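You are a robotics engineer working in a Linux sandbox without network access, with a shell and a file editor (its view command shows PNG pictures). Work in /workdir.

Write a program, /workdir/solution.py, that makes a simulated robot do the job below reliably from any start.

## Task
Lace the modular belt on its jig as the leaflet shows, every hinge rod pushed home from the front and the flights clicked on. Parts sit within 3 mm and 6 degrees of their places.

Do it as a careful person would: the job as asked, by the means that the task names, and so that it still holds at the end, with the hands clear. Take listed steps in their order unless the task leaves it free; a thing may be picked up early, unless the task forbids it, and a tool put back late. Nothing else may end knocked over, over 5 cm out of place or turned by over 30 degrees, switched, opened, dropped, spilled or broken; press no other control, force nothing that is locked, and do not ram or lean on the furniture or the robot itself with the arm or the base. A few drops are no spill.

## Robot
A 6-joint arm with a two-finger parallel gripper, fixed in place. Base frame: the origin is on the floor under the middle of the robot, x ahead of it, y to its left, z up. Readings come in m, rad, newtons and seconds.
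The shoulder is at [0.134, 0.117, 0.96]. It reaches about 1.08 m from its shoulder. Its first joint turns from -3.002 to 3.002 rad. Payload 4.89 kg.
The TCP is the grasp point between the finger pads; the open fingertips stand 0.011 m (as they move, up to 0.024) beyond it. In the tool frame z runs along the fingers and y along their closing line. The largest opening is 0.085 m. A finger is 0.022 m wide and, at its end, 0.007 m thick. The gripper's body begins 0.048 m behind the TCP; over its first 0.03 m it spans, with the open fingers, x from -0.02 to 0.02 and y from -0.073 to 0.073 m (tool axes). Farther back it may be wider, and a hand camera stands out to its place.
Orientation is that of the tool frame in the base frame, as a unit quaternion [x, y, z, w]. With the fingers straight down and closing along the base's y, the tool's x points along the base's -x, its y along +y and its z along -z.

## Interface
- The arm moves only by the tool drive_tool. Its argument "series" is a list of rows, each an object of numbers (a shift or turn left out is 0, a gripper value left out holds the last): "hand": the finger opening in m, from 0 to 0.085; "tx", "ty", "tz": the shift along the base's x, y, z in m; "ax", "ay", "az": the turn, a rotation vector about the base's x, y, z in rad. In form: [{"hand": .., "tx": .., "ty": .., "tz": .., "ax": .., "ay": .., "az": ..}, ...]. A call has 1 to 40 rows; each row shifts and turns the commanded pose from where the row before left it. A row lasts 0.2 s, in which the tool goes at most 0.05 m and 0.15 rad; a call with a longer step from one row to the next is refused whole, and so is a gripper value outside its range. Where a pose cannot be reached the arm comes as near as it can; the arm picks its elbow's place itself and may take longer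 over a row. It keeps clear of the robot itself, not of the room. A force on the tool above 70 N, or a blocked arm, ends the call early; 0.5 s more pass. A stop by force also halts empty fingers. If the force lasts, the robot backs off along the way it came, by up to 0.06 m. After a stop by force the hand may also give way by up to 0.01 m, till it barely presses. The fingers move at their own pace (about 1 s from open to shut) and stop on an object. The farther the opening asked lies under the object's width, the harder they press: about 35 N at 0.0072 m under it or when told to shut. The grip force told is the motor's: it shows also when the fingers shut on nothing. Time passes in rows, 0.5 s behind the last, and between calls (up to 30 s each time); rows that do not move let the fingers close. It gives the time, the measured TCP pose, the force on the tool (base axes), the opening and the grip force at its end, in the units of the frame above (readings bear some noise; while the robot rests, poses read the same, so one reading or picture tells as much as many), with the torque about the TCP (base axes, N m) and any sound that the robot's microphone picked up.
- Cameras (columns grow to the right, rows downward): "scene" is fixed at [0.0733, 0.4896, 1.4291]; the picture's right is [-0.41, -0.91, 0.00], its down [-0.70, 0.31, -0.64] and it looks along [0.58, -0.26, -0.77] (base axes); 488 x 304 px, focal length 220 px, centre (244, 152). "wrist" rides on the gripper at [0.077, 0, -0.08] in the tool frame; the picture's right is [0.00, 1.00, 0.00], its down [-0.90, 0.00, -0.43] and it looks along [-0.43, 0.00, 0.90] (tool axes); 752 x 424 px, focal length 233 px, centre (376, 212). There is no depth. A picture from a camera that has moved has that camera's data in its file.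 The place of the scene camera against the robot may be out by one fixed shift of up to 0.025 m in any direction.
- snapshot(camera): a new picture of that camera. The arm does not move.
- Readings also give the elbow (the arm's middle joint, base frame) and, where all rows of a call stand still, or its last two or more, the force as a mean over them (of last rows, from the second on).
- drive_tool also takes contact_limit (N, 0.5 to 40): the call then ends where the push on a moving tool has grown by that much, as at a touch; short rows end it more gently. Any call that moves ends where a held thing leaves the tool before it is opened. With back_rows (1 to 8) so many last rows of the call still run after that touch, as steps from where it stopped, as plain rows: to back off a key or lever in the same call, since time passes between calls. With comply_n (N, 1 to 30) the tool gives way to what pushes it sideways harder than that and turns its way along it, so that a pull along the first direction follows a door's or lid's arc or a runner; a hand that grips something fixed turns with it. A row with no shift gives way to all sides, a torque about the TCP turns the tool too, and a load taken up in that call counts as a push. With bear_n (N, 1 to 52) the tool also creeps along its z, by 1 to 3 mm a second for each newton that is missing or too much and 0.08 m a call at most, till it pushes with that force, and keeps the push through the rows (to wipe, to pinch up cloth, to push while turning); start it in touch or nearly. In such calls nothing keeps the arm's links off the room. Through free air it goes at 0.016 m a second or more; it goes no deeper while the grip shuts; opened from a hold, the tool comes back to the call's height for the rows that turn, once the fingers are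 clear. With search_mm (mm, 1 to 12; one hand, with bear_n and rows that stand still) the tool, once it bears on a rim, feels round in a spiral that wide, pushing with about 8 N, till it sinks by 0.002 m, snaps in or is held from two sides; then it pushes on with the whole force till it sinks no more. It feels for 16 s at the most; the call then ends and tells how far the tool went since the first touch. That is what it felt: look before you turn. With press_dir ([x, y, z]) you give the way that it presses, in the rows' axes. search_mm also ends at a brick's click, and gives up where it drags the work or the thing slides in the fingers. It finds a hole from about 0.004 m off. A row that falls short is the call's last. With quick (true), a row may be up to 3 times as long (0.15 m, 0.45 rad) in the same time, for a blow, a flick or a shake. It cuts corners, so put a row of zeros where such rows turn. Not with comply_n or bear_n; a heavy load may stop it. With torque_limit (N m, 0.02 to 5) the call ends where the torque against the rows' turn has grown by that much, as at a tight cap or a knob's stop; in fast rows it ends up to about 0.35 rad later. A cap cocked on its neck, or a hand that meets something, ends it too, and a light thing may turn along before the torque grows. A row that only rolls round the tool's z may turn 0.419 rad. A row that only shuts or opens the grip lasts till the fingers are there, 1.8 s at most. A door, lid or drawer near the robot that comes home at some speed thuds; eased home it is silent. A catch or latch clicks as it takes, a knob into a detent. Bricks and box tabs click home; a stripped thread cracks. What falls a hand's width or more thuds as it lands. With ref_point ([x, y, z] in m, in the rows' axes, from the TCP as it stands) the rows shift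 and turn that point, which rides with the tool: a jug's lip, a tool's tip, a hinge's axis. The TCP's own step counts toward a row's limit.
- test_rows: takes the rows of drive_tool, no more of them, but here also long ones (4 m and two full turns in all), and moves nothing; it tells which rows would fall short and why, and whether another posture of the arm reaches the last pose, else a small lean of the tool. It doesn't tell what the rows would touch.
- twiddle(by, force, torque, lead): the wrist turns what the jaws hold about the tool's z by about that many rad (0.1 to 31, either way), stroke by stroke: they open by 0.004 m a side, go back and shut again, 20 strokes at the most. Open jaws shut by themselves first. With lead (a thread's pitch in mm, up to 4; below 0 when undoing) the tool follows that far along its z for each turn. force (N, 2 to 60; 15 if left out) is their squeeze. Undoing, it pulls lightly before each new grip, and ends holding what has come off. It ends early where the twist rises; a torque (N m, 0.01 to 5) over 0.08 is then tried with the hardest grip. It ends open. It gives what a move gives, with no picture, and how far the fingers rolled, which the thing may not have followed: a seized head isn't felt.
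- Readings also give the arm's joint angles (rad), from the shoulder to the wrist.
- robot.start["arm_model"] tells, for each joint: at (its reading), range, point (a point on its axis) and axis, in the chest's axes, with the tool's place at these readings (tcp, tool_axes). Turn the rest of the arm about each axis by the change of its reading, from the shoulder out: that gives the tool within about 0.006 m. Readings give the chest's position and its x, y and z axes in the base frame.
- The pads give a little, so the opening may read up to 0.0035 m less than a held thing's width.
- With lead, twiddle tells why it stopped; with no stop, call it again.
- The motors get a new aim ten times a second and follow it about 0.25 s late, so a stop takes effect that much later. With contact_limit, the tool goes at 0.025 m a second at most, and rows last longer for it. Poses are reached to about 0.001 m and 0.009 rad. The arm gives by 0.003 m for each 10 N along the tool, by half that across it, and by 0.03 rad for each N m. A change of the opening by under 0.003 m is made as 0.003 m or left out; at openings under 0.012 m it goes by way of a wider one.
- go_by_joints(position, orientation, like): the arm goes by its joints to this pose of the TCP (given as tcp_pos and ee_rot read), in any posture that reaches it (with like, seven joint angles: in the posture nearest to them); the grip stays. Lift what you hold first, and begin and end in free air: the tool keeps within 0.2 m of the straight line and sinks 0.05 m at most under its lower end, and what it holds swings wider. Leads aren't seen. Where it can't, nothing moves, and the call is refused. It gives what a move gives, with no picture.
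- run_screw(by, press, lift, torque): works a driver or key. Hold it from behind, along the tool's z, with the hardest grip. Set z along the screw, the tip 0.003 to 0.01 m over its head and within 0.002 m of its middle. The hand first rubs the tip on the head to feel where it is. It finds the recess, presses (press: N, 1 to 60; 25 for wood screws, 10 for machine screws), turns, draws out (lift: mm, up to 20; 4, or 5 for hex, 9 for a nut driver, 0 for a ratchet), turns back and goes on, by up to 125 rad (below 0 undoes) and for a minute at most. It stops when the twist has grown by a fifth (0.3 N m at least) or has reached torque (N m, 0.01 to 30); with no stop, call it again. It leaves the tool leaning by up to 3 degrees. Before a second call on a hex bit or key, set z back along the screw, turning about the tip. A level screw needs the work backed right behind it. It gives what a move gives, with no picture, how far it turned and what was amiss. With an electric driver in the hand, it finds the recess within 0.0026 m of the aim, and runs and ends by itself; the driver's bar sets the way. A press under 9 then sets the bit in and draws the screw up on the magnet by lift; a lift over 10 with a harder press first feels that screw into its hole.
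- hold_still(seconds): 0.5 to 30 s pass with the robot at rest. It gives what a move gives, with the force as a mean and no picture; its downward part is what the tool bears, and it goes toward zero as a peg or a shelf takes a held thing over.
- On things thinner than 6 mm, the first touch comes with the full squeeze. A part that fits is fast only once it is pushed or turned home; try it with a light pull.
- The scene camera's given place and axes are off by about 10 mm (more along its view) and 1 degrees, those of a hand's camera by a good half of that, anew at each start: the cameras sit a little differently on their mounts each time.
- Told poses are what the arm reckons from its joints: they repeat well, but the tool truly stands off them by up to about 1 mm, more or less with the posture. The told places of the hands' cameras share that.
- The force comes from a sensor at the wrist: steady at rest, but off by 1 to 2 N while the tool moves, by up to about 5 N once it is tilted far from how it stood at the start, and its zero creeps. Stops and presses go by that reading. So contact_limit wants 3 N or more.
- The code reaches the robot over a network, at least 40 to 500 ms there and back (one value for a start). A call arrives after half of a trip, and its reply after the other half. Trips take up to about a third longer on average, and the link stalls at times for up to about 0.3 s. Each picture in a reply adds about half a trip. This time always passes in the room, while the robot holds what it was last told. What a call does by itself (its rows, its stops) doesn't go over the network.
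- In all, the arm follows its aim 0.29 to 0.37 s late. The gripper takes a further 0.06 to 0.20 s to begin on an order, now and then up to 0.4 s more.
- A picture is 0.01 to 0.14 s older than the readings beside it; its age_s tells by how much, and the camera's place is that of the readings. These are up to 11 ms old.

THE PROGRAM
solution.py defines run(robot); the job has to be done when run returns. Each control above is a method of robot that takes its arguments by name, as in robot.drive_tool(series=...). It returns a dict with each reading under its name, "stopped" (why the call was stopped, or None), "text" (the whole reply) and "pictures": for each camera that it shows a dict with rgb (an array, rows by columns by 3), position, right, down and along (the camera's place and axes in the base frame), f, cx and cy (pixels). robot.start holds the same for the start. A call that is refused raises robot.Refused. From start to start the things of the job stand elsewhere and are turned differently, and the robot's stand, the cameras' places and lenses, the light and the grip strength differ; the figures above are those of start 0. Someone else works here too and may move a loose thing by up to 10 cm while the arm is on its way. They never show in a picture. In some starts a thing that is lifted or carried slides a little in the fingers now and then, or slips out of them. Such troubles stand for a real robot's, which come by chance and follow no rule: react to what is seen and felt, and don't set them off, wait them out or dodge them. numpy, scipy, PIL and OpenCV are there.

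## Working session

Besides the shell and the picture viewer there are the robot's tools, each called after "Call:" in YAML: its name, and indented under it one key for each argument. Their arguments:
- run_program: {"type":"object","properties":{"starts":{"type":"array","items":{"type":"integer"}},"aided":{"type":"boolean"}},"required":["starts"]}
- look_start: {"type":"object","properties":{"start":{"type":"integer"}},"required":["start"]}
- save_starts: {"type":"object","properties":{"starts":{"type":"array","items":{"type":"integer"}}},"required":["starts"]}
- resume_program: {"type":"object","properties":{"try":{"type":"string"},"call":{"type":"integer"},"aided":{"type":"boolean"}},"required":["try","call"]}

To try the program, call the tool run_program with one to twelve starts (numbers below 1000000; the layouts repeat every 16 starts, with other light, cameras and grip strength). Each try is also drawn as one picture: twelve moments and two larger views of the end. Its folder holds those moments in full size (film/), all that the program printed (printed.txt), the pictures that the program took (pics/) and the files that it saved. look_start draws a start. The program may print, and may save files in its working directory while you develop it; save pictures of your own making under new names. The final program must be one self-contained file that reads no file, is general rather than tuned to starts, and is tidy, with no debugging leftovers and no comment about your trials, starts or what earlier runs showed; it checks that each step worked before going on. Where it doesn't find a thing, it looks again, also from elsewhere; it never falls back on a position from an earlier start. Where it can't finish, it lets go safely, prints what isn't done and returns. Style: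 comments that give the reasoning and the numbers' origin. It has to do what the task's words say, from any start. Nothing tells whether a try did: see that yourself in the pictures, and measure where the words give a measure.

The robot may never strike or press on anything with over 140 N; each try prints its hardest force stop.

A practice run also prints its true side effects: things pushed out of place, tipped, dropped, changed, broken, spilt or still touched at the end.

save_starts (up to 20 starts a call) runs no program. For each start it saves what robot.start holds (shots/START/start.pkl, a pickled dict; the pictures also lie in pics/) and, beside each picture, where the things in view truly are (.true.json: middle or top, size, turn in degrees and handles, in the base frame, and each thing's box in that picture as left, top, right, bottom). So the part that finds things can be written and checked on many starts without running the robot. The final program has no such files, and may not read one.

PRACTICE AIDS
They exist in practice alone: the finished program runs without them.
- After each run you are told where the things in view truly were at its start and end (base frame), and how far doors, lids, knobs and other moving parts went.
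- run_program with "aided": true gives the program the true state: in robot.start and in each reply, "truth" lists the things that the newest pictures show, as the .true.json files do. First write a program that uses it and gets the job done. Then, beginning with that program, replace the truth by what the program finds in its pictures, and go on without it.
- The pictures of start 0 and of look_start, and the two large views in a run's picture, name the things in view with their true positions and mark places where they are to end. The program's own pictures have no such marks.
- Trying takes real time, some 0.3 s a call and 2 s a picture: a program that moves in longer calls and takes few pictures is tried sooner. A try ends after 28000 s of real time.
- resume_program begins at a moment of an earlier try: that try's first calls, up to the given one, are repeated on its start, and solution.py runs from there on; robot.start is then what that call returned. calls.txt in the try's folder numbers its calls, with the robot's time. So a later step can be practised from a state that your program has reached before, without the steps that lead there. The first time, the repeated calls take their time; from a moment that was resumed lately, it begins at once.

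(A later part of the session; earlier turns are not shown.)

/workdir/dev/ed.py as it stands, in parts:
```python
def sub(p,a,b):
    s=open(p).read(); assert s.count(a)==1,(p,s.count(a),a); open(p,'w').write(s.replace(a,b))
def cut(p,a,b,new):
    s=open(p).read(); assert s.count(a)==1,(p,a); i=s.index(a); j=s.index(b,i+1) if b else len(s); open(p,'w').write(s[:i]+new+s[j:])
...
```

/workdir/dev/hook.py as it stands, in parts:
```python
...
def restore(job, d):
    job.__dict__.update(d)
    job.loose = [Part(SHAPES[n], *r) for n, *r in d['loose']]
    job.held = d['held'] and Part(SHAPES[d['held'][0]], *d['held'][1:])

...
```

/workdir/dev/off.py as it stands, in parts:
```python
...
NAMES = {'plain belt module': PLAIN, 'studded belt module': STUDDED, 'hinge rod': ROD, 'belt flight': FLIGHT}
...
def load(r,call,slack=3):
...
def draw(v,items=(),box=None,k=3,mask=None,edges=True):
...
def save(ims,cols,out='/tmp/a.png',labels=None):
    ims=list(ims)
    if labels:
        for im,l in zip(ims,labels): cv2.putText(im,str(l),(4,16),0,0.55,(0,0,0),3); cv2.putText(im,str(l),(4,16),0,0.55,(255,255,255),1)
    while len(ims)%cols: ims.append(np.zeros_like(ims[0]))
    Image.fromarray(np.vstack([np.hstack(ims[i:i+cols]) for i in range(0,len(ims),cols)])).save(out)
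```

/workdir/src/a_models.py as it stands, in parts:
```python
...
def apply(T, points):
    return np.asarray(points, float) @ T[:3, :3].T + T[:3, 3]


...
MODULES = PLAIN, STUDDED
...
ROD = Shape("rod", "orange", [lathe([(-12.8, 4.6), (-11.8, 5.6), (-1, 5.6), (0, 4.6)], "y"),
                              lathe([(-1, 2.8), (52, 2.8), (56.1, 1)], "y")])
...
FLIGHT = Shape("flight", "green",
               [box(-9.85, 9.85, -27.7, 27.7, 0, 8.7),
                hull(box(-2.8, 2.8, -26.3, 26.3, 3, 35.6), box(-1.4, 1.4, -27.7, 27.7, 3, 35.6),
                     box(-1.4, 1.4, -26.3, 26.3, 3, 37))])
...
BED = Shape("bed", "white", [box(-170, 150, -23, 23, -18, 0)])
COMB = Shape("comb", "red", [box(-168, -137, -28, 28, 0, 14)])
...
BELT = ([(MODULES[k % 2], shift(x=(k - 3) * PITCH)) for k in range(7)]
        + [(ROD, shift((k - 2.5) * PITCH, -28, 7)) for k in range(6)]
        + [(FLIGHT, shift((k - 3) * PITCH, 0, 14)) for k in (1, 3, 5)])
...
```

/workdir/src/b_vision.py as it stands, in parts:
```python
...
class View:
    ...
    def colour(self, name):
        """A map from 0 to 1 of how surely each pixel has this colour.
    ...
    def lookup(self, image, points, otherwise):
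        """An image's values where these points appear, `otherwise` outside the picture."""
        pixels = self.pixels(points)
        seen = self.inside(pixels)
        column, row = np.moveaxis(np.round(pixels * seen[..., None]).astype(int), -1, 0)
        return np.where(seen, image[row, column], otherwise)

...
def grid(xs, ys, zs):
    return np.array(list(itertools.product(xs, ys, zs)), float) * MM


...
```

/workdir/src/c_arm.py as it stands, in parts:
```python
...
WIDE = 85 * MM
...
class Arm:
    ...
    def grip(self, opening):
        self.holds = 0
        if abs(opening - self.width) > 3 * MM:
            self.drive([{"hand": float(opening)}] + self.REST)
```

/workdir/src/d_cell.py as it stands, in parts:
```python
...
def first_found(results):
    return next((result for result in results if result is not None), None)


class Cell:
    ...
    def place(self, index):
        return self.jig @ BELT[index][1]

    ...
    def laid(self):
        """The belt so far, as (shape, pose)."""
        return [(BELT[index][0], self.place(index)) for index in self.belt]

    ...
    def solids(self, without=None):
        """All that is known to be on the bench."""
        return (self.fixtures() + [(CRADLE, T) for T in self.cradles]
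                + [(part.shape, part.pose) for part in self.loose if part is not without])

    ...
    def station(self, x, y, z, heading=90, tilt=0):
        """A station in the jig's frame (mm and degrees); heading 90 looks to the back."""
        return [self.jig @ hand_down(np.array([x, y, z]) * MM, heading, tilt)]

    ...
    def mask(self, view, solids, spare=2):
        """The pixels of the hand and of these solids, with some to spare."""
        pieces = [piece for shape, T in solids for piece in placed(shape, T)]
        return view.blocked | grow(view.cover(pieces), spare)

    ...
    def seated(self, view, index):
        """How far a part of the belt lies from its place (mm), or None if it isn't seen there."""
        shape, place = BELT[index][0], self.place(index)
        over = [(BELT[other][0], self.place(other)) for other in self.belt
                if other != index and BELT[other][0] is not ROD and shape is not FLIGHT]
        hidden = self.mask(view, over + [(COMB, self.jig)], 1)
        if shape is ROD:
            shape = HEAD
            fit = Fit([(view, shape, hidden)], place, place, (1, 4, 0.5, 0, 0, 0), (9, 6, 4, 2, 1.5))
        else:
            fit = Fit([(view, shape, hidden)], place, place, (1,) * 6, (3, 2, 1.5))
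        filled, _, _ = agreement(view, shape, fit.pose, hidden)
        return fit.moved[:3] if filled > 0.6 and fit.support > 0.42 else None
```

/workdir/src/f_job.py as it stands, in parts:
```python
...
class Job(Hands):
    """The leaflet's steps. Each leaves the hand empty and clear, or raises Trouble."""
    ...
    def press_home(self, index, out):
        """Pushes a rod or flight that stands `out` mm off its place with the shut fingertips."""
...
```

```bash
cd /workdir; cat src/f_job.py; cat dev/hook.py dev/x6.py dev/t7.py dev/off.py; cat build.sh
```

```text
# ------------------------------------------------------------------------------- the job

class Job(Hands):
    """The leaflet's steps. Each leaves the hand empty and clear, or raises Trouble."""

    def approach(self, place, lead):
        """Brings the held part to `lead` (a shift) from its place; gives the tool's goal."""
        self.travel(lead @ place @ inv(self.held.pose))
        self.check_held()
        return place @ inv(self.held.pose)

    def lay_module(self, index):
        goal = self.approach(self.place(index), shift(z=32))
        # From 14 mm up, its knuckles run between those of the last module.
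        self.arm.move(raised(goal, 17), 0.5)
        if self.arm.feel(raised(goal, -4), 6, 1) - 4 > 1.8:
            self.arm.search(-UP, 10)
        if self.arm.pose[2, 3] - goal[2, 3] > 2.5 * MM:
            self.arm.move(raised(goal, 32))
            raise Trouble("a module does not go down over its tooth")
        self.let_go(68 * MM)

    def push_rod(self, index):
        inward = self.jig[:3, 1]
        # The rod is 56 mm long, so its point starts 4 mm before the belt.
        back = pose(-60 * MM * inward)
        goal = self.approach(self.place(index), raised(back, 28))
        if self.arm.feel(back @ goal, 5, 4) > 2.5:
            raise Trouble("something lies before the belt")
        self.arm.move(back @ goal, 0.5)
        short = self.arm.feel(pose(8 * MM * inward) @ goal, 35, 2) - 8
        if short > 3:
            self.arm.move(back @ goal)
            raise Trouble("a rod does not go through its hinge")
        self.let_go(22 * MM)

    def click_flight(self, index):
        # A flight is the same either way round.
        place = min((self.place(index), self.place(index) @ turn(z=180)),
                    key=lambda T: abs(Posture(T @ inv(self.held.pose)).roll))
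        goal = self.approach(place, shift(z=25))
        snaps = self.arm.snaps
        self.arm.move(raised(goal, 9), 0.5)
        self.arm.feel(raised(goal, -14), 35, 1)
        if self.arm.snaps == snaps:
            self.arm.move(raised(goal, 25))
            raise Trouble("a flight does not click on")
        self.let_go(64 * MM)

    def press_home(self, index, out):
        """Pushes a rod or flight that stands `out` mm off its place with the shut fingertips."""
        if BELT[index][0] is ROD:
            # The fingers' narrow edge, 11 mm from the TCP, meets the end of the head.
            way, face = self.jig[:3, 1], shift(y=-12.8 - 11, z=-7)
        else:
            way, face = -UP, shift(z=37)
        home = self.place(index) @ face @ turn(z=90) @ pinch(0, 0, 0, 0)
        ready = pose(-(out + 6) * MM * way) @ home
        self.arm.grip(0)
        self.travel(raised(ready, 25))
        if self.arm.feel(ready, 5, 4) > 2.5:
            raise Trouble("something lies in the fingers' way")
        short = self.arm.feel(pose(10 * MM * way) @ home, 35, 1.5) - 10
        self.arm.move(ready)
        self.arm.move(raised(ready, 70))
        self.arm.grip(WIDE)
        if short > 2:
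            raise Trouble(f"a {BELT[index][0].name} does not go home")

    def nearly_home(self, part, index):
        """How far (mm) a loose part stands off this place, if a push will do; else None."""
        shape, place = BELT[index][0], self.place(index)
        off, _ = misfit(place, part.pose)
        out, most = (-off[1], 50) if shape is ROD else (off[2], 7 if shape is FLIGHT else 2)
        slid = place @ (shift(y=-out) if shape is ROD else shift(z=out))
        same_way_up = shape is ROD or part.pose[2, 2] > 0
        if (part.shape is shape and same_way_up and -2 < out < most
                and look_alike(shape, slid, part.pose, 3)):
            return max(out, 0)
        return None

    def fetch(self, index):
        """Gets a part for this place into the fingers, held so that it can be set."""
        shape, place = BELT[index][0], self.place(index)[:3, 3]
        for _ in range(8):
            parts = [part for part in self.loose if part.shape is shape]
            if not parts:
                raise Trouble(f"no {shape.name} is to be seen")
            parts.sort(key=lambda part: (not part.studied,
                                         not self.direct_grasp(part, self.obstacles(part)),
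                                         np.linalg.norm(part.middle - place)))
            part = first_found(part for part in parts if self.plan_grasp(part)[0])
            if part is None:
                self.make_room(parts[0])
            elif self.pick(part):
                return
            else:
                self.put_down()
        raise Trouble(f"a {shape.name} cannot be got the right way into the fingers")

    def clear_jig(self):
        """Takes away what has fallen on the jig, against the belt or where the hand must work."""
        for part, index in itertools.product(list(self.loose), range(7)):
            if index not in self.belt and self.nearly_home(part, index) is not None:
                self.loose.remove(part)
                self.belt.add(index)
        # A module that is out of its place has to be free of its rods before it is laid anew.
        for index in sorted(self.belt):
            if BELT[index][0] is ROD and not {index - 7, index - 6} <= self.belt:
                self.belt.remove(index)
                self.loose.append(Part(ROD, self.place(index), studied=True))
                self.move_away(self.loose[-1])
        room, belt = Obstacles(0, [(WORKROOM, self.jig)]), Obstacles(0, self.laid())
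        for part in list(self.loose):
            body = part_balls(part.shape, part.pose)
            cradled = part.shape is ROD and not part.studied
            if (part in self.loose and not cradled
                    and (room.gap(body) < 0 or part.studied and belt.gap(body) < 15)
                    and all(self.nearly_home(part, index) is None for index in range(len(BELT)))):
                self.move_away(part)

    def fit_part(self, index):
        shape = BELT[index][0]
        # A part that slipped out just over its place may have all but fallen into it.
        for part in self.loose:
            out = self.nearly_home(part, index)
            if out is not None:
                part.quality = 0
                self.press_home(index, out)
                self.loose.remove(part)
                self.belt.add(index)
                return
        self.fetch(index)
        {ROD: self.push_rod, FLIGHT: self.click_flight}.get(shape, self.lay_module)(index)
        if self.seated(self.look(), index) is None:
            self.loose.append(Part(shape, self.place(index), 0))
            raise Trouble(f"a {shape.name} is not seen in its place")
        self.belt.add(index)

    def check_belt(self):
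        """Looks the belt over; pushes back a rod that has crept out, and notes what is amiss."""
        if not self.belt:
            return
        # A flight hides its module; it would not be seen in its place if that were not.
        covered = {2 * (index - 13) + 1 for index in self.belt if BELT[index][0] is FLIGHT}
        self.arm.grip(WIDE)
        views = list(self.views(self.station(x, -25, 95) for x in (-65, 65)))
        amiss = []
        for index in sorted(self.belt - covered):
            nearest = sorted(views, key=lambda view: np.linalg.norm(
                view.camera[:3, 3] - self.place(index)[:3, 3]))
            off = first_found(self.seated(view, index) for view in nearest)
            if off is None:
                amiss.append(index)
            elif BELT[index][0] is ROD and off[1] < -1.5:
                self.press_home(index, -off[1])
        for index in amiss:
            self.belt.remove(index)
            self.loose.append(Part(BELT[index][0], self.place(index), 0))
        if amiss:
            raise Trouble(f"a {BELT[amiss[0]][0].name} has come out of its place")

    def lace(self):
        """Does what is left of the leaflet's three steps, and checks the belt after each."""
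        self.clear_jig()
        self.check_belt()
        for index in range(len(BELT)):
            if index not in self.belt:
                self.fit_part(index)
                if index in (6, 12, 15):
                    self.check_belt()

    def withdraw(self):
        """Ends with the hand empty, open and well above the bench."""
        try:
            self.free_hand()
        except Trouble:
            if self.held:
                # No free spot can be reached: the part is lowered till it touches something.
                self.arm.feel(raised(self.arm.pose, -250), 4, 4)
                self.let_go(min(WIDE, self.arm.width + 12 * MM))
        if self.jig is not None:
            self.travel(self.station(0, -100, 180)[0])


def run(robot):
    job = Job(robot)
    problem = None
    # Each round takes up the work where the last one's trouble left it. A round that set no
    # new part is a failure; after five such in a row, looking again is not going to help.
    failures = most = 0
    while failures < 5:
        try:
            if job.ground:
                job.free_hand()
                job.restock()
            else:
                job.survey()
                job.take_stock()
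            job.lace()
            problem = None
            break
        except (Trouble, robot.Refused) as trouble:
            problem = trouble
            print(f"Looking again: {trouble}.")
            failures = 1 if len(job.belt) > most else failures + 1
            most = max(most, len(job.belt))
    try:
        job.withdraw()
    except (Trouble, robot.Refused) as trouble:
        print(f"The arm could not be drawn back: {trouble}.")
    if problem is None:
        print("Done: seven modules are laid, six rods are home and three flights are clicked on.")
    else:
        lacking = [f"{job.missing(shape)} x {shape.name}" for shape in RESTS if job.missing(shape)]
        print(f"Not done: {problem}. Not in place: {', '.join(lacking) or 'a last check'}.")


# ======================================================= practice only: logging and state
import pickle, time, traceback, json as _json
np.set_printoptions(suppress=True, linewidth=200, precision=2)
NAMES = {'plain belt module': PLAIN, 'studded belt module': STUDDED, 'hinge rod': ROD, 'belt flight': FLIGHT}
SHAPES = {s.name: s for s in RESTS}
LOG = dict(calls=0, pics=0, truth=None, job=None, depth=0)

LOGFILE = open('log.txt', 'w')
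def say(*a):
    print(f"[{LOG['calls']}]" + '  ' * LOG['depth'], *a, flush=True, file=LOGFILE)

def jrel(T):
    job = LOG['job']
    if job is None or job.jig is None:
        return f"{T[:3, 3] * 1e3}"
    L = inv(job.jig) @ T
    return f"{(L[:3, 3] * 1e3).round(1)}"

class Spy:
    def __init__(self, robot):
        self.r, self.start = robot, robot.start
    def snapshot(self, camera):
        r = self.r.snapshot(camera=camera); LOG['calls'] += 1; LOG['pics'] += 1
        if 'truth' in r: LOG['truth'] = r['truth']
        job = LOG['job']
        if job is not None:
            pickle.dump(dict(state=state_of(job), tool=job.arm.pose, width=job.arm.width, truth=r.get('truth'),
                             pic={k: v for k, v in r['pictures'][camera].items() if k != 'rgb'}, n=LOG['pics']), open(f"s{LOG['calls']:03d}.pkl", 'wb'))
        say('snap')
        return r
    def drive_tool(self, series, **kw):
        r = self.r.drive_tool(series=series, **kw); LOG['calls'] += 1
        extra = [l for l in r['text'].split('\n') if l.split(':')[0] not in ('t', 'tcp_pos', 'ee_rot', 'force', 'ft_torque', 'grip_width', 'grasp_force', 'joint angles', 'elbow', 'chest position', 'chest axes', 'truth', 'mean force', "joints allow a turn about the tool's z of")]
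        T = pose(r['tcp_pos']); job = LOG['job']
        F = np.array(r['force']) if job is None or job.jig is None else np.array(r['force']) @ job.jig[:3, :3]
        say(f"drive{len(series)} {kw or ''} t={r['t']} p={jrel(T)} F={F.round(1)} w={r['grip_width'] * 1e3:.1f}/{r['grasp_force']}", ' | '.join(extra).replace(': the force on the tool changed by as much as was asked; the commanded pose now lies on the row\'s line, as far along as the tool got', '')[:400], '')
        return r
    def __getattr__(self, k):
        return getattr(self.r, k)

def state_of(job):
    d = {k: v for k, v in job.__dict__.items() if k not in ('robot', 'arm', 'loose', 'held', 'fits')}
    d['loose'] = [(p.shape.name, p.pose, p.quality, p.studied) for p in job.loose]
    d['held'] = job.held and (job.held.shape.name, job.held.pose, job.held.quality)
    return d

def restore(job, d):
    job.__dict__.update(d)
    job.loose = [Part(SHAPES[n], *r) for n, *r in d['loose']]
    job.held = d['held'] and Part(SHAPES[d['held'][0]], *d['held'][1:])

def versus(part):
    th = LOG['truth']
    if th is None: return ''
    th = th['things'] if isinstance(th, dict) else th
    o = min([t for t in th if NAMES.get(t['name']) is part.shape], key=lambda t: np.linalg.norm(t['centre'] - part.middle), default=None)
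    return '' if o is None else f"err {(part.middle - o['centre']) * 1e3} yaw {(bearing(part.pose[:, 1]) - 90 - o['yaw'] + 180) % 360 - 180:.1f} tilt {o.get('tilt')}"

def tell(part):
    return f"{part.shape.name} q={part.quality:.2f} at {jrel(pose(part.middle))} yaw {bearing(part.pose[:, 1]) - 90:.1f} tilt {np.arccos(np.clip(part.pose[2, 2], -1, 1)) / DEG:.0f}"

def trace(cls, name, after=None):
    if not hasattr(cls, name): return
    f = getattr(cls, name)
    def g(self, *a, **k):
        say('>', name, *[tell(x) if isinstance(x, Part) else x for x in a if isinstance(x, (int, float, str, Part))]); LOG['depth'] += 1
        before = self.held.pose.copy() if getattr(self, 'held', None) else None
        t0 = time.process_time()
        try:
            out = f(self, *a, **k)
            if after: after(self, out, before, *a)
            return out
        except Trouble as e:
            say('!! Trouble in', name, ':', e); raise
        finally:
            LOG['depth'] -= 1
    setattr(cls, name, g)

def _held(s, o, before, *a):
    if s.held:
        d = s.held.pose @ inv(before); c = apply(before, s.held.shape.middle)
        P = Part(s.held.shape, s.arm.pose @ s.held.pose)
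        say(f"held q={s.held.quality:.2f} moved {(apply(d, c) - c) * 1e3} rot {rotvec(d) / DEG}", versus(P))
trace(Job, 'calibrate', lambda s, o, b: say('jig', s.jig[:3, 3] * 1e3, bearing(s.jig[:, 0]), 'mount', s.mount[:3, 3] * 1e3, rotvec(s.mount) / DEG))
trace(Job, 'locate_leaflet', lambda s, o, b, *a: say('leaflet', jrel(s.leaflet), bearing(s.leaflet[:, 0])))
trace(Job, 'take_stock', lambda s, o, b, *a: [say(tell(p)) for p in s.loose])
trace(Job, 'inspect', lambda s, o, b, p, *a: say(tell(p), versus(p)))
_st = Job.study
def _study(self, shape, spot):
    say('> study', shape.name, jrel(pose(spot))); LOG['depth'] += 1
    try: p = _st(self, shape, spot)
    finally: LOG['depth'] -= 1
    say('  studied:', LOG.get('stray'), *([tell(p), versus(p)] if p else ['NOTHING'])); return p
Job.study = _study
_fs = find_stray
def find_stray(*a):
    r = _fs(*a); LOG['stray'] = r and round(float(r[0]), 2); return r
_se = Job.seated
def _seated(self, view, index):
    r = _se(self, view, index)
    if r is None or np.linalg.norm(r) > 1.5: say('seated', index, r)
    return r
Job.seated = _seated
_ch = Job.check_held
def _check_held(self):
    try:
        _ch(self)
    finally:
        a, b = self.fits
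        say(f"held: steady {a.count}/{a.support:.2f} {a.moved} slid {b.count}/{b.support:.2f} {b.moved}", versus(Part(self.held.shape, self.arm.pose @ self.held.pose)))
Job.check_held = _check_held
for _n in ('survey', 'pick', 'lay_module', 'push_rod', 'click_flight', 'fit_part', 'let_go', 'restage', 'put_down', 'drag', 'make_room', 'check_belt', 'free_hand', 'restock', 'press_home', 'clear_jig', 'withdraw', 'move_away'):
    trace(Job, _n)
_init = Job.__init__
def _new_init(self, robot):
    _init(self, robot); LOG['job'] = self
Job.__init__ = _new_init
_run = run
def run(robot):
    t0 = time.process_time()
    global print
    _p = print; print = lambda *a, **k: _p(*a, **k) if 'file' in k else say('PRINT', *a)
    try:
        try: _run(Spy(robot))
        finally: print = _p
    except Exception:
        say(traceback.format_exc()); print(traceback.format_exc()[-100:])
    print('cpu', round(time.process_time() - t0), 'pics', LOG['pics'], 'belt', LOG['job'] and len(LOG['job'].belt))

# practice only: lets go of some parts near the jig, to exercise the recovery
DROP = dict(dice=None, done=set(), share=0.3)
_approach = Job.approach
def _dropping(self, place, lead):
    if DROP['dice'] is None:
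        DROP['dice'] = np.random.default_rng(int(self.robot.start['pictures']['wrist']['rgb'].sum()) % 100000)
    dice, key = DROP['dice'], len(self.belt)
    if key not in DROP['done']:
        DROP['done'].add(key)
        if dice.random() < DROP['share']:
            goal = lead @ place @ inv(self.held.pose)
            legs = self.route([goal])
            poses = [T for leg in legs for T in leg]
            far = dice.choice([0.0, 0.02, 0.04, 0.07, 0.11, 0.3])
            k = next(i for i, T in enumerate(poses) if np.hypot(*(T - goal)[:2, 3]) <= far + 1e-6)
            self.arm.follow([poses[:k + 1]])
            say('INJECT drop of', self.held.shape.name, 'at', jrel(self.arm.pose @ self.held.pose))
            self.arm.holds = 0
            step = np.clip(goal[:3, 3] - self.arm.pose[:3, 3], -0.012, 0.012) * [1, 1, 0] * dice.random()
            w = self.arm.width
            self.arm.drive([dict(tx=step[0], ty=step[1], hand=w + 0.008)] + [dict(tx=step[0], ty=step[1])] * 2 + Arm.REST)
            self.arm.grip(max(0, w - 0.009))
            raise Trouble("a part was let go for practice")
    return _approach(self, place, lead)
Job.approach = _dropping
# seated() margins at every check_belt of some runs
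import sys,re; sys.path.insert(0,'/workdir/dev')
from off import *
import off
def stats(job,view,index):
    rec={}
    F0,a0=off.Fit,off.agreement
    def Fs(*a,**k): rec['f']=F0(*a,**k); return rec['f']
    def As(*a): rec['a']=a0(*a); return rec['a']
    off.Fit,off.agreement=Fs,As
    try: r=job.seated(view,index)
    finally: off.Fit,off.agreement=F0,a0
    return r,rec['f'],rec['a']
rows=[]
for run in sorted(f for a in sys.argv[1:] for f in glob.glob('/workdir/runs/'+a)):
    L=open(run+'/log.txt').read().split('\n')
    for i,l in enumerate(L):
        if '> check_belt' in l:
            calls=[int(k[1:k.index(']')]) for k in L[i+1:i+6] if k.endswith('snap')][:2]
            if len(calls)<2 or '>' in ''.join(L[i+1:i+5]): continue
            (job,v1),(_,v2)=load(run,calls[0]),load(run,calls[1])
            th=[t for v in (v1,v2) if v.truth for t in (v.truth['things'] if isinstance(v.truth,dict) else v.truth)]
            for index in sorted(job.belt):
                sh=BELT[index][0]
                if sh in MODULES and 13+(index-1)/2 in job.belt: continue
                c=apply(job.place(index),sh.middle)
                t=min([t for t in th if NAMES.get(t['name']) is sh],key=lambda t:np.linalg.norm(t['centre']-c),default=None)
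                bad=t is not None and (np.linalg.norm(t['centre']-c)>0.0042 or sh is not ROD and t['tilt']>4)
                s=[stats(job,v,index) for v in (v1,v2)]
                ok=any(r is not None for r,_,_ in s)
                b=max(s,key=lambda x:(x[0] is not None,x[1].support))
                rows.append((sh.name,bad,b[1].support,b[2][0],b[1].count))
                if bad or not ok: print(run[-11:],calls,index,'bad' if bad else 'good','->','ok' if ok else 'AMISS',[f"{f.support:.2f}/{a[0]:.2f}/{f.count} {f.moved.round(1)}" for _,f,a in s])
for n in {r[0] for r in rows}:
    g=np.array([r[2:] for r in rows if r[0]==n and not r[1]]); print(n,len(g),'support',np.percentile(g[:,0],[0,2,50]),'filled',np.percentile(g[:,1],[0,2,50]),'count',np.percentile(g[:,2],[0,2,50]))
# offline access to a run's pictures with the program's state
import sys,glob,os,pickle; sys.path.insert(0,'/workdir/dev')
from util import pk,json,Image,cam
exec(''.join(open(f).read() for f in sorted(glob.glob('/workdir/src/[a-z]_*.py'))))
np.set_printoptions(suppress=True,linewidth=200,precision=2)
SHAPES={s.name:s for s in RESTS}
NAMES = {'plain belt module': PLAIN, 'studded belt module': STUDDED, 'hinge rod': ROD, 'belt flight': FLIGHT}
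class FakeArm:
    pass
def rundir(r): return r if isinstance(r,str) else glob.glob(f'/workdir/runs/{r:03d}_*')[0]
def load(r,call,slack=3):
    r=rundir(r); d=pk(f'{r}/s{call:03d}.pkl')
    fs=sorted(f for f in glob.glob(f'{r}/pics/*_wrist.png'))
    best=min(fs,key=lambda f:(round(float(np.linalg.norm(np.array(json.load(open(f[:-4]+'.json'))['position'])-d['pic']['position'])),4),abs(int(os.path.basename(f).split('_')[0])-d['n'])))
    pic=dict(d['pic']); pic['rgb']=np.array(Image.open(best).convert('RGB'))
    job=Job.__new__(Job); job.__dict__.update(d['state'])
    job.loose=[Part(SHAPES[n],*r) for n,*r in d['state']['loose']]; job.shunned=d['state'].get('shunned',[]); job.studies=0
    h=d['state']['held']; job.held=h and Part(SHAPES[h[0]],*h[1:])
    job.arm=FakeArm(); job.arm.pose=d['tool']; job.arm.width=d['width']
    v=View(pic,job.mount); v.blocked=grow(v.cover([apply(d['tool'],p) for p in hand_pieces(d['width'])]),slack)
    v.raw=pic['rgb']; v.truth=d['truth']; v.file=best
    job.look=lambda *a:v
    return job,v
def draw(v,items=(),box=None,k=3,mask=None,edges=True):
    box=box or (0,0,752,424)
    im=v.raw.copy()
    if mask is not None: im[mask>0]=(im[mask>0]*0.7+[60,0,60]).astype(np.uint8)
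    im=cv2.resize(im[box[1]:box[3],box[0]:box[2]],None,fx=k,fy=k,interpolation=cv2.INTER_CUBIC)
    for shape,T in items:
        pts,px,n=outline(v,inv(v.camera)@T,shape,v.blocked if mask is None else mask)
        if not len(px): continue
        off,good=find_edges(v,shape.colour,px,n,2)
        for p,o,g,nn in zip(px,off,good,n):
            q=((p+0.5-box[:2])*k-0.5).round().astype(int); cv2.circle(im,tuple(int(a) for a in q),1,(0,255,0) if g and abs(o)<0.8 else (255,255,0) if g else (255,0,0),-1)
    return im[::-1,::-1].copy()
def save(ims,cols,out='/tmp/a.png',labels=None):
    ims=list(ims)
    if labels:
        for im,l in zip(ims,labels): cv2.putText(im,str(l),(4,16),0,0.55,(0,0,0),3); cv2.putText(im,str(l),(4,16),0,0.55,(255,255,255),1)
    while len(ims)%cols: ims.append(np.zeros_like(ims[0]))
    Image.fromarray(np.vstack([np.hstack(ims[i:i+cols]) for i in range(0,len(ims),cols)])).save(out)
#!/bin/sh
# ./build.sh         final program
# ./build.sh X ...   practice program with dev/hook.py and dev/X.py appended
cd /workdir
cat src/[a-z]_*.py > solution.py
if [ -n "$1" ]; then cat dev/hook.py >> solution.py; for f in "$@"; do [ "$f" = hook ] || cat dev/$f.py >> solution.py; done; fi
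python3 -m py_compile solution.py && wc -l solution.py
```

```bash
cd /workdir; ./build.sh x6; python3 dev/t7.py '018_start*' 2>&1 | tail -40
```

```text
1980 solution.py
/018_start3 [534, 536] 3 bad -> AMISS ['0.42/0.95/21 [-0.6  0.5  1.5  1.1 -0.1  0.7]', '0.37/0.89/23 [-0.3  0.4  1.2  0.4 -0.5  1. ]']
/018_start3 [552, 554] 3 bad -> ok ['0.51/0.95/25 [-0.2  0.3  2.   1.3 -0.5  1.7]', '0.42/0.90/28 [-1.8  0.6  2.7  1.9 -1.   1.9]']
/018_start3 [599, 601] 3 bad -> ok ['0.53/0.94/26 [-0.3  0.7  2.   1.3 -0.1  0.3]', '0.27/0.87/16 [-0.3  0.4  0.3 -0.  -0.   0.1]']
/018_start3 [627, 629] 3 bad -> ok ['0.53/0.93/27 [-0.9 -0.3  1.9  1.4  0.3 -0.2]', '0.22/0.86/13 [ 0.1  0.3  0.4  0.1  0.4 -0.2]']
/018_start3 [660, 662] 3 bad -> ok ['0.60/0.93/31 [-0.6 -0.6  2.3  1.8  0.3 -0.2]', '0.38/0.86/23 [ 0.4 -0.8 -0.   0.2  0.   0.3]']
/018_start4 [329, 331] 2 bad -> AMISS ['0.00/0.81/0 [0. 0. 0. 0. 0. 0.]', '0.00/0.79/0 [0. 0. 0. 0. 0. 0.]']
/018_start4 [360, 362] 2 bad -> AMISS ['0.00/0.80/0 [0. 0. 0. 0. 0. 0.]', '0.00/0.79/0 [0. 0. 0. 0. 0. 0.]']
/018_start4 [408, 410] 2 bad -> ok ['0.46/0.95/33 [-1.3  3.   1.7 -0.1 -1.1  2.1]', '0.62/0.93/21 [-0.9  2.5  1.6 -0.8 -0.6  1.1]']
/018_start5 [299, 301] 3 bad -> ok ['0.51/0.97/24 [-0.4  1.3  1.7  0.7 -0.9  2. ]', '0.42/0.91/28 [-0.2  0.2  2.1  1.7 -1.3  2. ]']
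/018_start5 [353, 355] 3 bad -> ok ['0.56/0.94/27 [-1.   0.3  1.7  1.4  0.  -0.3]', '0.32/0.90/21 [ 0.1  0.2  1.8  1.8 -0.2  0.7]']
/018_start5 [387, 389] 3 bad -> ok ['0.63/0.92/31 [-0.5 -1.   2.1  2.   0.2 -0.1]', '0.27/0.88/18 [-0.3  0.1  1.8  1.7  0.3  0.1]']
/018_start5 [419, 421] 3 bad -> ok ['0.55/0.92/28 [-1.5 -0.7  1.8  2.1  0.4 -0.6]', '0.26/0.87/17 [0.7 0.3 1.3 1.4 0.4 0. ]']
/018_start5 [450, 452] 3 bad -> ok ['0.59/0.91/29 [-0.9 -0.8  1.9  2.1  0.3 -0.3]', '0.49/0.93/37 [-2.7  1.3  2.8  0.5 -2.5  0.5]']
flight 24 support [0.91 0.92 0.99] filled [0.74 0.75 0.87] count [ 79.   81.3 139. ]
studded module 102 support [0.51 0.57 0.89] filled [0.86 0.9  0.97] count [31.   33.04 56.  ]
rod 168 support [0.93 0.96 1.  ] filled [0.83 0.87 0.98] count [21. 22. 26.]
plain module 182 support [0.66 0.71 0.86] filled [0.86 0.89 0.94] count [27. 32. 56.]
```

```bash
cd /workdir; cat > /tmp/v1.py <<'E'
import sys; sys.path.insert(0,'/workdir/dev')
from off import *
ims=[]
for run,call in (('018_start5',299),('018_start5',301),('018_start4',408),('018_start4',410),('018_start3',552),('018_start3',554)):
    job,v=load('/workdir/runs/'+run,call)
    ims.append(draw(v,[],box=(130,60,630,300),k=2))
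save(ims,2)
E
python3 /tmp/v1.py
```

```text
(no output)
```

View /tmp/a.png

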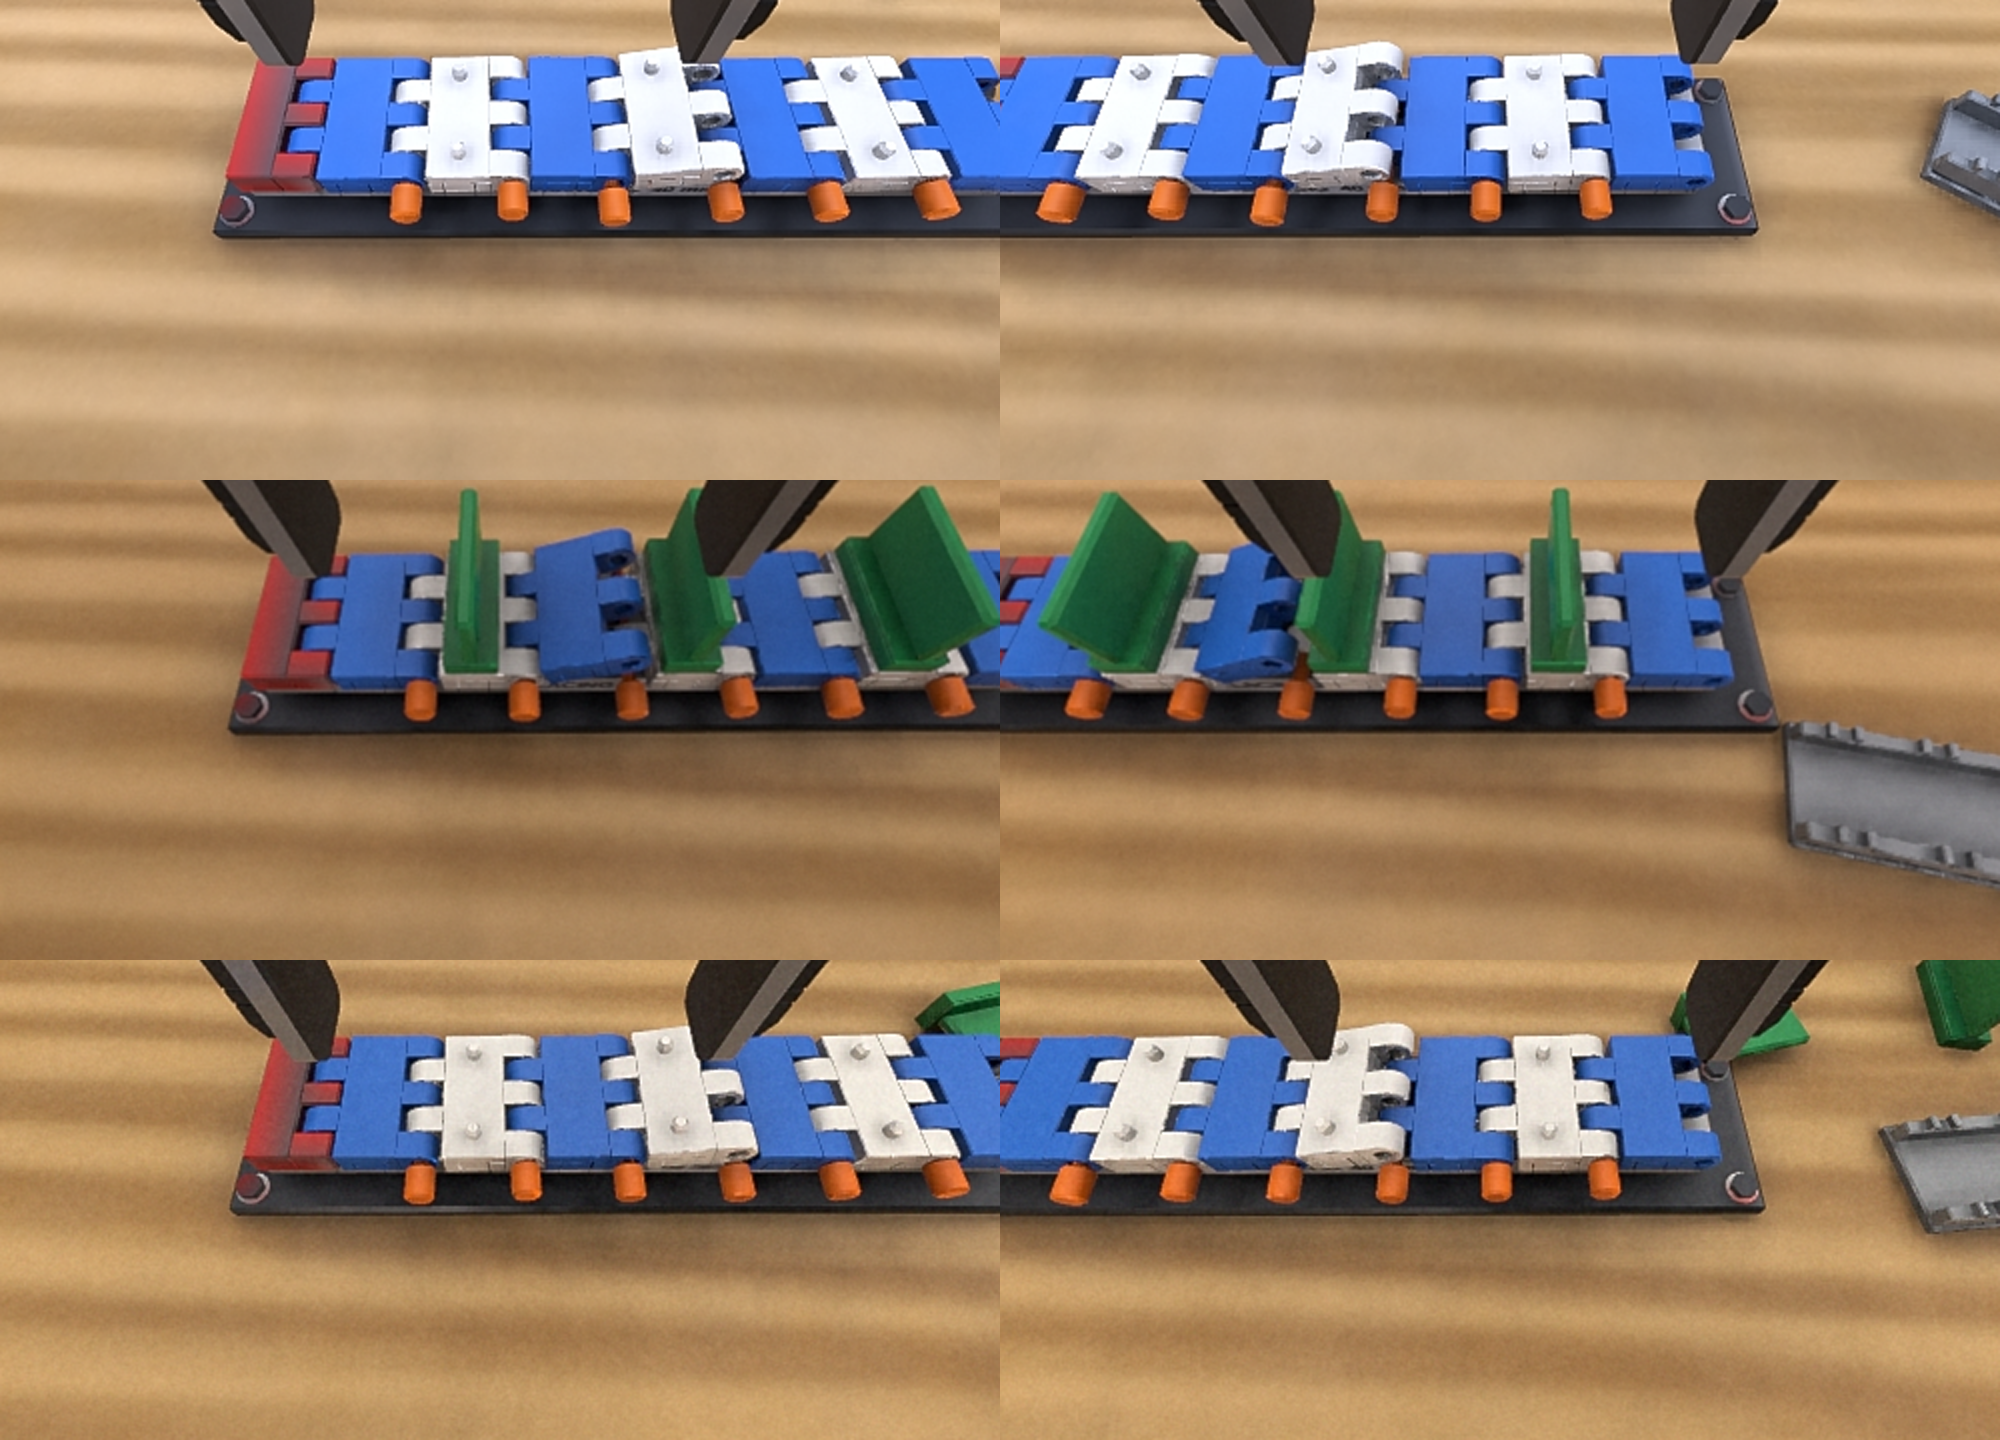

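```bash
cd /workdir; cat > dev/t8.py <<'E'
# skyline test margins at every check_belt of some runs
import sys,re; sys.path.insert(0,'/workdir/dev')
from off import *
def sky(job,view,index):
    shape=BELT[index][0]
    hidden=job.mask(view,job.laid()+[(COMB,job.jig),(BED,job.jig)]+[(p.shape,p.pose) for p in job.loose],2)
    air=apply(job.place(index),grid(range(-24,25,2),(-27,27),(18,20,22)))
    free=view.lookup(hidden,air,1)==0
    return (view.lookup(view.colour(shape.colour),air,0)>0.5)[free].sum(),free.sum()
rows=[]
for run in sorted(f for a in sys.argv[1:] for f in glob.glob('/workdir/runs/'+a)):
    L=open(run+'/log.txt').read().split('\n')
    for i,l in enumerate(L):
        if '> check_belt' in l:
            calls=[int(k[1:k.index(']')]) for k in L[i+1:i+6] if k.endswith('snap')][:2]
            if len(calls)<2 or '>' in ''.join(L[i+1:i+5]): continue
            (job,v1),(_,v2)=load(run,calls[0]),load(run,calls[1])
            th=[t for v in (v1,v2) if v.truth for t in (v.truth['things'] if isinstance(v.truth,dict) else v.truth)]
            for index in sorted(job.belt):
                sh=BELT[index][0]
                if sh not in MODULES: continue
                c=apply(job.place(index),sh.middle)
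                t=min([t for t in th if NAMES.get(t['name']) is sh],key=lambda t:np.linalg.norm(t['centre']-c),default=None)
                bad=t is not None and (np.linalg.norm(t['centre']-c)>0.0042 or t['tilt']>4)
                s=[sky(job,v,index) for v in (v1,v2)]
                rows.append((bad,sum(a for a,_ in s),sum(b for _,b in s)))
                if bad or rows[-1][1]>1: print(run[-11:],calls,index,'bad' if bad else 'good',t and t['tilt'],[(int(a),int(b)) for a,b in s])
g=np.array([r for r in rows if not r[0]]); print(len(g),np.percentile(g[:,2],[0,2,50]))
E
python3 dev/t8.py '018_start*' '017_start*' 2>&1 | tail -60
```

```text
/018_start3 [534, 536] 3 bad 12 [(15, 47), (35, 42)]
/018_start3 [552, 554] 3 bad 12 [(13, 44), (23, 28)]
/018_start3 [599, 601] 3 bad 12 [(8, 33), (25, 27)]
/018_start3 [627, 629] 3 bad 12 [(9, 35), (25, 28)]
/018_start3 [660, 662] 3 bad 12 [(17, 45), (26, 29)]
/018_start4 [329, 331] 1 good 0 [(2, 75), (0, 53)]
/018_start4 [329, 331] 2 bad 20 [(54, 75), (4, 20)]
/018_start4 [329, 331] 3 good 0 [(2, 47), (0, 29)]
/018_start4 [360, 362] 1 good 0 [(2, 54), (0, 54)]
/018_start4 [360, 362] 2 bad 20 [(38, 54), (4, 20)]
/018_start4 [408, 410] 2 bad 20 [(32, 54), (0, 22)]
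/018_start4 [408, 410] 3 good 0 [(3, 15), (0, 12)]
/018_start5 [299, 301] 3 bad 12 [(2, 32), (17, 33)]
/018_start5 [353, 355] 3 bad 12 [(11, 45), (36, 52)]
/018_start5 [387, 389] 3 bad 12 [(4, 32), (21, 34)]
/018_start5 [419, 421] 3 bad 12 [(14, 46), (40, 51)]
/018_start5 [450, 452] 3 bad 12 [(16, 44), (20, 33)]
475 [27.   37.44 91.  ]
```

```bash
cd /workdir; cat dev/x5.py dev/ed.py dev/lg.sh dev/tr.sh; dev/lg.sh 018 4 320 335 all | cut -c1-200
```

```text
def _run(robot):
    job = Job(robot)
    restore(job, pickle.load(open('/workdir/runs/014_start12/s150.pkl', 'rb'))['state'])
    inward = job.jig[:3, 1]
    goal = job.place(7) @ inv(job.held.pose)
    job.arm.feel(pose(8 * MM * inward) @ goal, 35, 2)
    job.let_go(22 * MM)
    job.look()
    home = job.jig @ pinch(np.array([-100, -28 - 12.8 - 11, 0]) * MM, 90, 0, 0, 0)
    job.arm.move(raised(pose(-6 * MM * inward) @ home, 40))
    job.arm.grip(0)
    job.arm.move(pose(-6 * MM * inward) @ home, 0.7)
    for d in (1, 3, 6, 10, 16):
        job.arm.drive(rows_between(job.arm.pose, pose(d * MM * inward) @ home, 1), contact_limit=40)
        if job.arm.reading['stopped']: break
        job.arm.drive(rows_between(pose(d * MM * inward) @ home, job.arm.pose) + Arm.REST)
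    job.look()
    job.arm.move(pose(-6 * MM * inward) @ home)
    job.arm.grip(22 * MM)
    job.arm.move(goal, 0.7)
    job.look()
    job.arm.grip(0)
    for k in range(3):
        job.arm.drive(rows_between(pose(), pose(-1.5 * MM * inward)) + Arm.REST)
    print(open('log.txt').read())
def sub(p,a,b):
    s=open(p).read(); assert s.count(a)==1,(p,s.count(a),a); open(p,'w').write(s.replace(a,b))
def cut(p,a,b,new):
    s=open(p).read(); assert s.count(a)==1,(p,a); i=s.index(a); j=s.index(b,i+1) if b else len(s); open(p,'w').write(s[:i]+new+s[j:])
A,B,C,D,E,F=['/workdir/src/'+f for f in ('a_models.py','b_vision.py','c_arm.py','d_cell.py','e_hands.py','f_job.py')]
H='/workdir/dev/hook.py'
#!/bin/sh
# dev/lg.sh RUN START FROM TO [all]: the log between two calls; without "all" no drive/snap lines
awk -v a=$3 -v b=$4 -v all="$5" '{ n=$0; sub(/^\[/,"",n); sub(/\].*/,"",n); n=n+0; if (n>=a && n<=b && (all!="" || ($0 !~ /drive[0-9]/ && $0 !~ /snap$/))) print }' /workdir/runs/$1_start$2/log.txt | sed 's/  */ /g' | cut -c1-220
#!/bin/sh
# innermost troubles of each try of a run
for d in /workdir/runs/$1_start*; do echo "== $(basename $d)"; python3 - $d <<'PY'
import sys,re
L=open(sys.argv[1]+'/log.txt').read().split('\n'); last=None; part=''; n=0
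for i,l in enumerate(L):
    if '> fit_part' in l or '> fit' in l: part=l.split()[-1]
    m=re.match(r'\[(\d+)\].*!! Trouble in (\w+) : (.*)',l)
    if m and (m[1],m[3])!=last:
        last=(m[1],m[3]); n+=1
        p=next((re.search(r'p=\[.*?\]',x)[0] for x in L[i::-1] if 'p=[' in x),'')
        if n<=8: print(f' [{m[1]}] #{part} {m[2]}: {m[3][:60]} {re.sub(" +"," ",p)}')
    if '> drag' in l: print(' ',re.sub(' +',' ',l)[:90])
PY
done
[320] drive37 t=692.8 p=[ 0. -90.6 220. ] F=[ 0.1 -2.6 -2. ] w=84.7/0.0 
[321] snap
[321] leaflet [ 91.1 263.5 -24. ] -50.44286323613695
[321] > take_stock
[322] drive13 t=696.4 p=[ -0.4 -28.1 137.4] F=[0. 0.1 0.3] w=84.7/0.0 
[323] snap
[324] drive11 t=699.6 p=[280.6 -47.8 137.6] F=[-0.1 -0.4 -0.2] w=84.7/0.0 
[325] snap
[326] drive9 t=702.4 p=[250. 162.5 137.5] F=[-0.1 -0.6 -0.4] w=84.7/0.0 
[327] snap
[327] rod q=1.00 at [ 308.5 -171. -19.9] yaw -233.0 tilt 3
[327] rod q=0.89 at [ 354.4 -101.1 -5.5] yaw -56.3 tilt 0
[327] flight q=0.91 at [372.2 179.8 -5.7] yaw -197.4 tilt 1
[327] flight q=0.87 at [197.1 97.6 -5.4] yaw -260.9 tilt 1
[327] flight q=0.83 at [201.5 192. -5.7] yaw -223.9 tilt 1
[327] > clear_jig
[327] > check_belt
[328] drive17 t=707.0 p=[-65. -24.6 95.3] F=[-0.1 -0.1 0.2] w=84.7/0.1 
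[329] snap
[330] drive6 t=709.0 p=[ 65.3 -25.5 95. ] F=[-0.3 -0.4 -0.3] w=84.7/0.1 
[331] snap
[331] > fit_part 11
[331] > pick rod q=1.00 at [ 308.5 -171. -19.9] yaw -233.0 tilt 3
[332] drive30 t=716.0 p=[ 313.6 -137.2 45.4] F=[ 0.1 -0.1 0. ] w=84.7/0.0 
[333] drive3 t=718.1 p=[ 313.6 -137.2 45.5] F=[-0.1 -0.2 -0.1] w=22.3/0.1 
[334] drive11 {'contact_limit': 5} t=721.0 p=[ 312.9 -137.5 2.3] F=[-0.1 -0.4 -0.2] w=22.3/0.0 
[335] drive3 t=722.8 p=[ 312.9 -137.5 2.3] F=[-0.3 -0.6 0. ] w=10.7/27.9 
```

```bash
cd /workdir; python3 - <<'E'
import sys; sys.path.insert(0,'dev')
from ed import *
sub(D,'''        return fit.moved[:3] if filled > 0.6 and fit.support > 0.42 else None
''','''        return fit.moved[:3] if filled > 0.6 and fit.support > 0.42 else None

    def sticks_up(self, view, index):
        """Whether a module's colour shows in the air over its ends, as when it is tipped.

        Its neighbours hide too much of its outline for a fit to tell that.
        """
        air = apply(self.place(index), grid(range(-24, 25, 2), (-27, 27), (18, 20, 22)))
        colour = view.colour(BELT[index][0].colour) * (self.mask(view, self.solids()) == 0)
        return view.lookup(colour > 0.5, air, 0).sum() >= 9
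''')
cut(F,'''        # A flight hides its module; it would not''','''        for index in amiss:''','''        self.arm.grip(WIDE)
        views = list(self.views(self.station(x, -5, 95, tilt=10) for x in (-65, 65)))
        amiss = [index for index in range(7)
                 if index in self.belt and any(self.sticks_up(view, index) for view in views)]
        # A flight hides its module; it would not be seen in its place if that were not.
        covered = {2 * (index - 13) + 1 for index in self.belt if BELT[index][0] is FLIGHT}
        for index in sorted(self.belt - covered - set(amiss)):
            nearest = sorted(views, key=lambda view: np.linalg.norm(
                view.camera[:3, 3] - self.place(index)[:3, 3]))
            off = first_found(self.seated(view, index) for view in nearest)
            if off is None:
                amiss.append(index)
            elif BELT[index][0] is ROD and off[1] < -1.5:
                self.press_home(index, -off[1])
''')
E
cat > dev/x7.py <<'E'

# practice only: takes up an earlier try's state
_init2 = Job.__init__
def _resumed(self, robot):
    _init2(self, robot)
    restore(self, pickle.load(open(open('/workdir/dev/resume.txt').read().strip(), 'rb'))['state'])
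Job.__init__ = _resumed
E
echo /workdir/runs/018_start4/s331.pkl > dev/resume.txt
./build.sh x7
```

```text
1971 solution.py
```

Call:
resume_program:
  try: "018_start4"
  call: 331
  aided: true

```text
start 4: the program ran to its end; ended at 843 s after 60 calls; force stops 0; side effects: none; picture: runs/019_start4/film.png
truly, at the start (base frame, m): plain belt module middle [0.425, 0.628, 0.747], turned 70.0 degrees; studded belt module middle [0.237, 0.526, 0.75], turned 165.0 degrees; plain belt module middle [0.309, 0.649, 0.747], turned -76.0 degrees; studded belt module middle [0.297, 0.459, 0.75], turned -35.0 degrees; plain belt module middle [0.63, 0.512, 0.747], turned 145.0 degrees; studded belt module middle [0.134, 0.759, 0.75], turned 25.0 degrees; plain belt module middle [0.517, 0.82, 0.747], turned -42.0 degrees; hinge rod middle [0.558, 0.222, 0.759], turned -56.0 degrees; hinge rod middle [0.577, 0.194, 0.759], turned -56.0 degrees; hinge rod middle [0.596, 0.166, 0.759], turned -56.0 degrees; hinge rod middle [0.615, 0.138, 0.759], turned -56.0 degrees; hinge rod middle [0.634, 0.11, 0.759], turned -56.0 degrees; hinge rod middle [0.653, 0.081, 0.759], turned -56.0 degrees; belt flight middle [0.682, 0.332, 0.758], turned -81.0 degrees; belt flight middle [0.752, 0.396, 0.758], turned -43.0 degrees; belt flight middle [0.864, 0.267, 0.758], turned -17.0 degrees
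truly, at the end (base frame, m): plain belt module middle [0.389, 0.488, 0.771], turned -45.0 degrees; studded belt module middle [0.322, 0.76, 0.767], turned 134.0 degrees; plain belt module middle [0.332, 0.748, 0.747], turned -46.0 degrees; studded belt module middle [0.417, 0.46, 0.774], turned -45.0 degrees; plain belt module middle [0.445, 0.432, 0.771], turned -45.0 degrees; studded belt module middle [0.53, 0.346, 0.774], turned -46.0 degrees; plain belt module middle [0.559, 0.318, 0.771], turned -45.0 degrees; hinge rod middle [0.398, 0.469, 0.77], turned -44.0 degrees; hinge rod middle [0.261, 0.531, 0.744], turned -46.0 degrees; hinge rod middle [0.318, 0.756, 0.787], turned -45.0 degrees; hinge rod middle [0.313, 0.758, 0.746], turned -46.0 degrees; hinge rod middle [0.571, 0.064, 0.744], turned -53.0 degrees; hinge rod middle [0.653, 0.081, 0.759], turned -56.0 degrees; belt flight middle [0.682, 0.332, 0.758], turned -81.0 degrees; belt flight middle [0.752, 0.396, 0.758], turned -43.0 degrees; belt flight middle [0.864, 0.267, 0.758], turned -17.0 degrees
cpu 6 pics 13 belt 8
```

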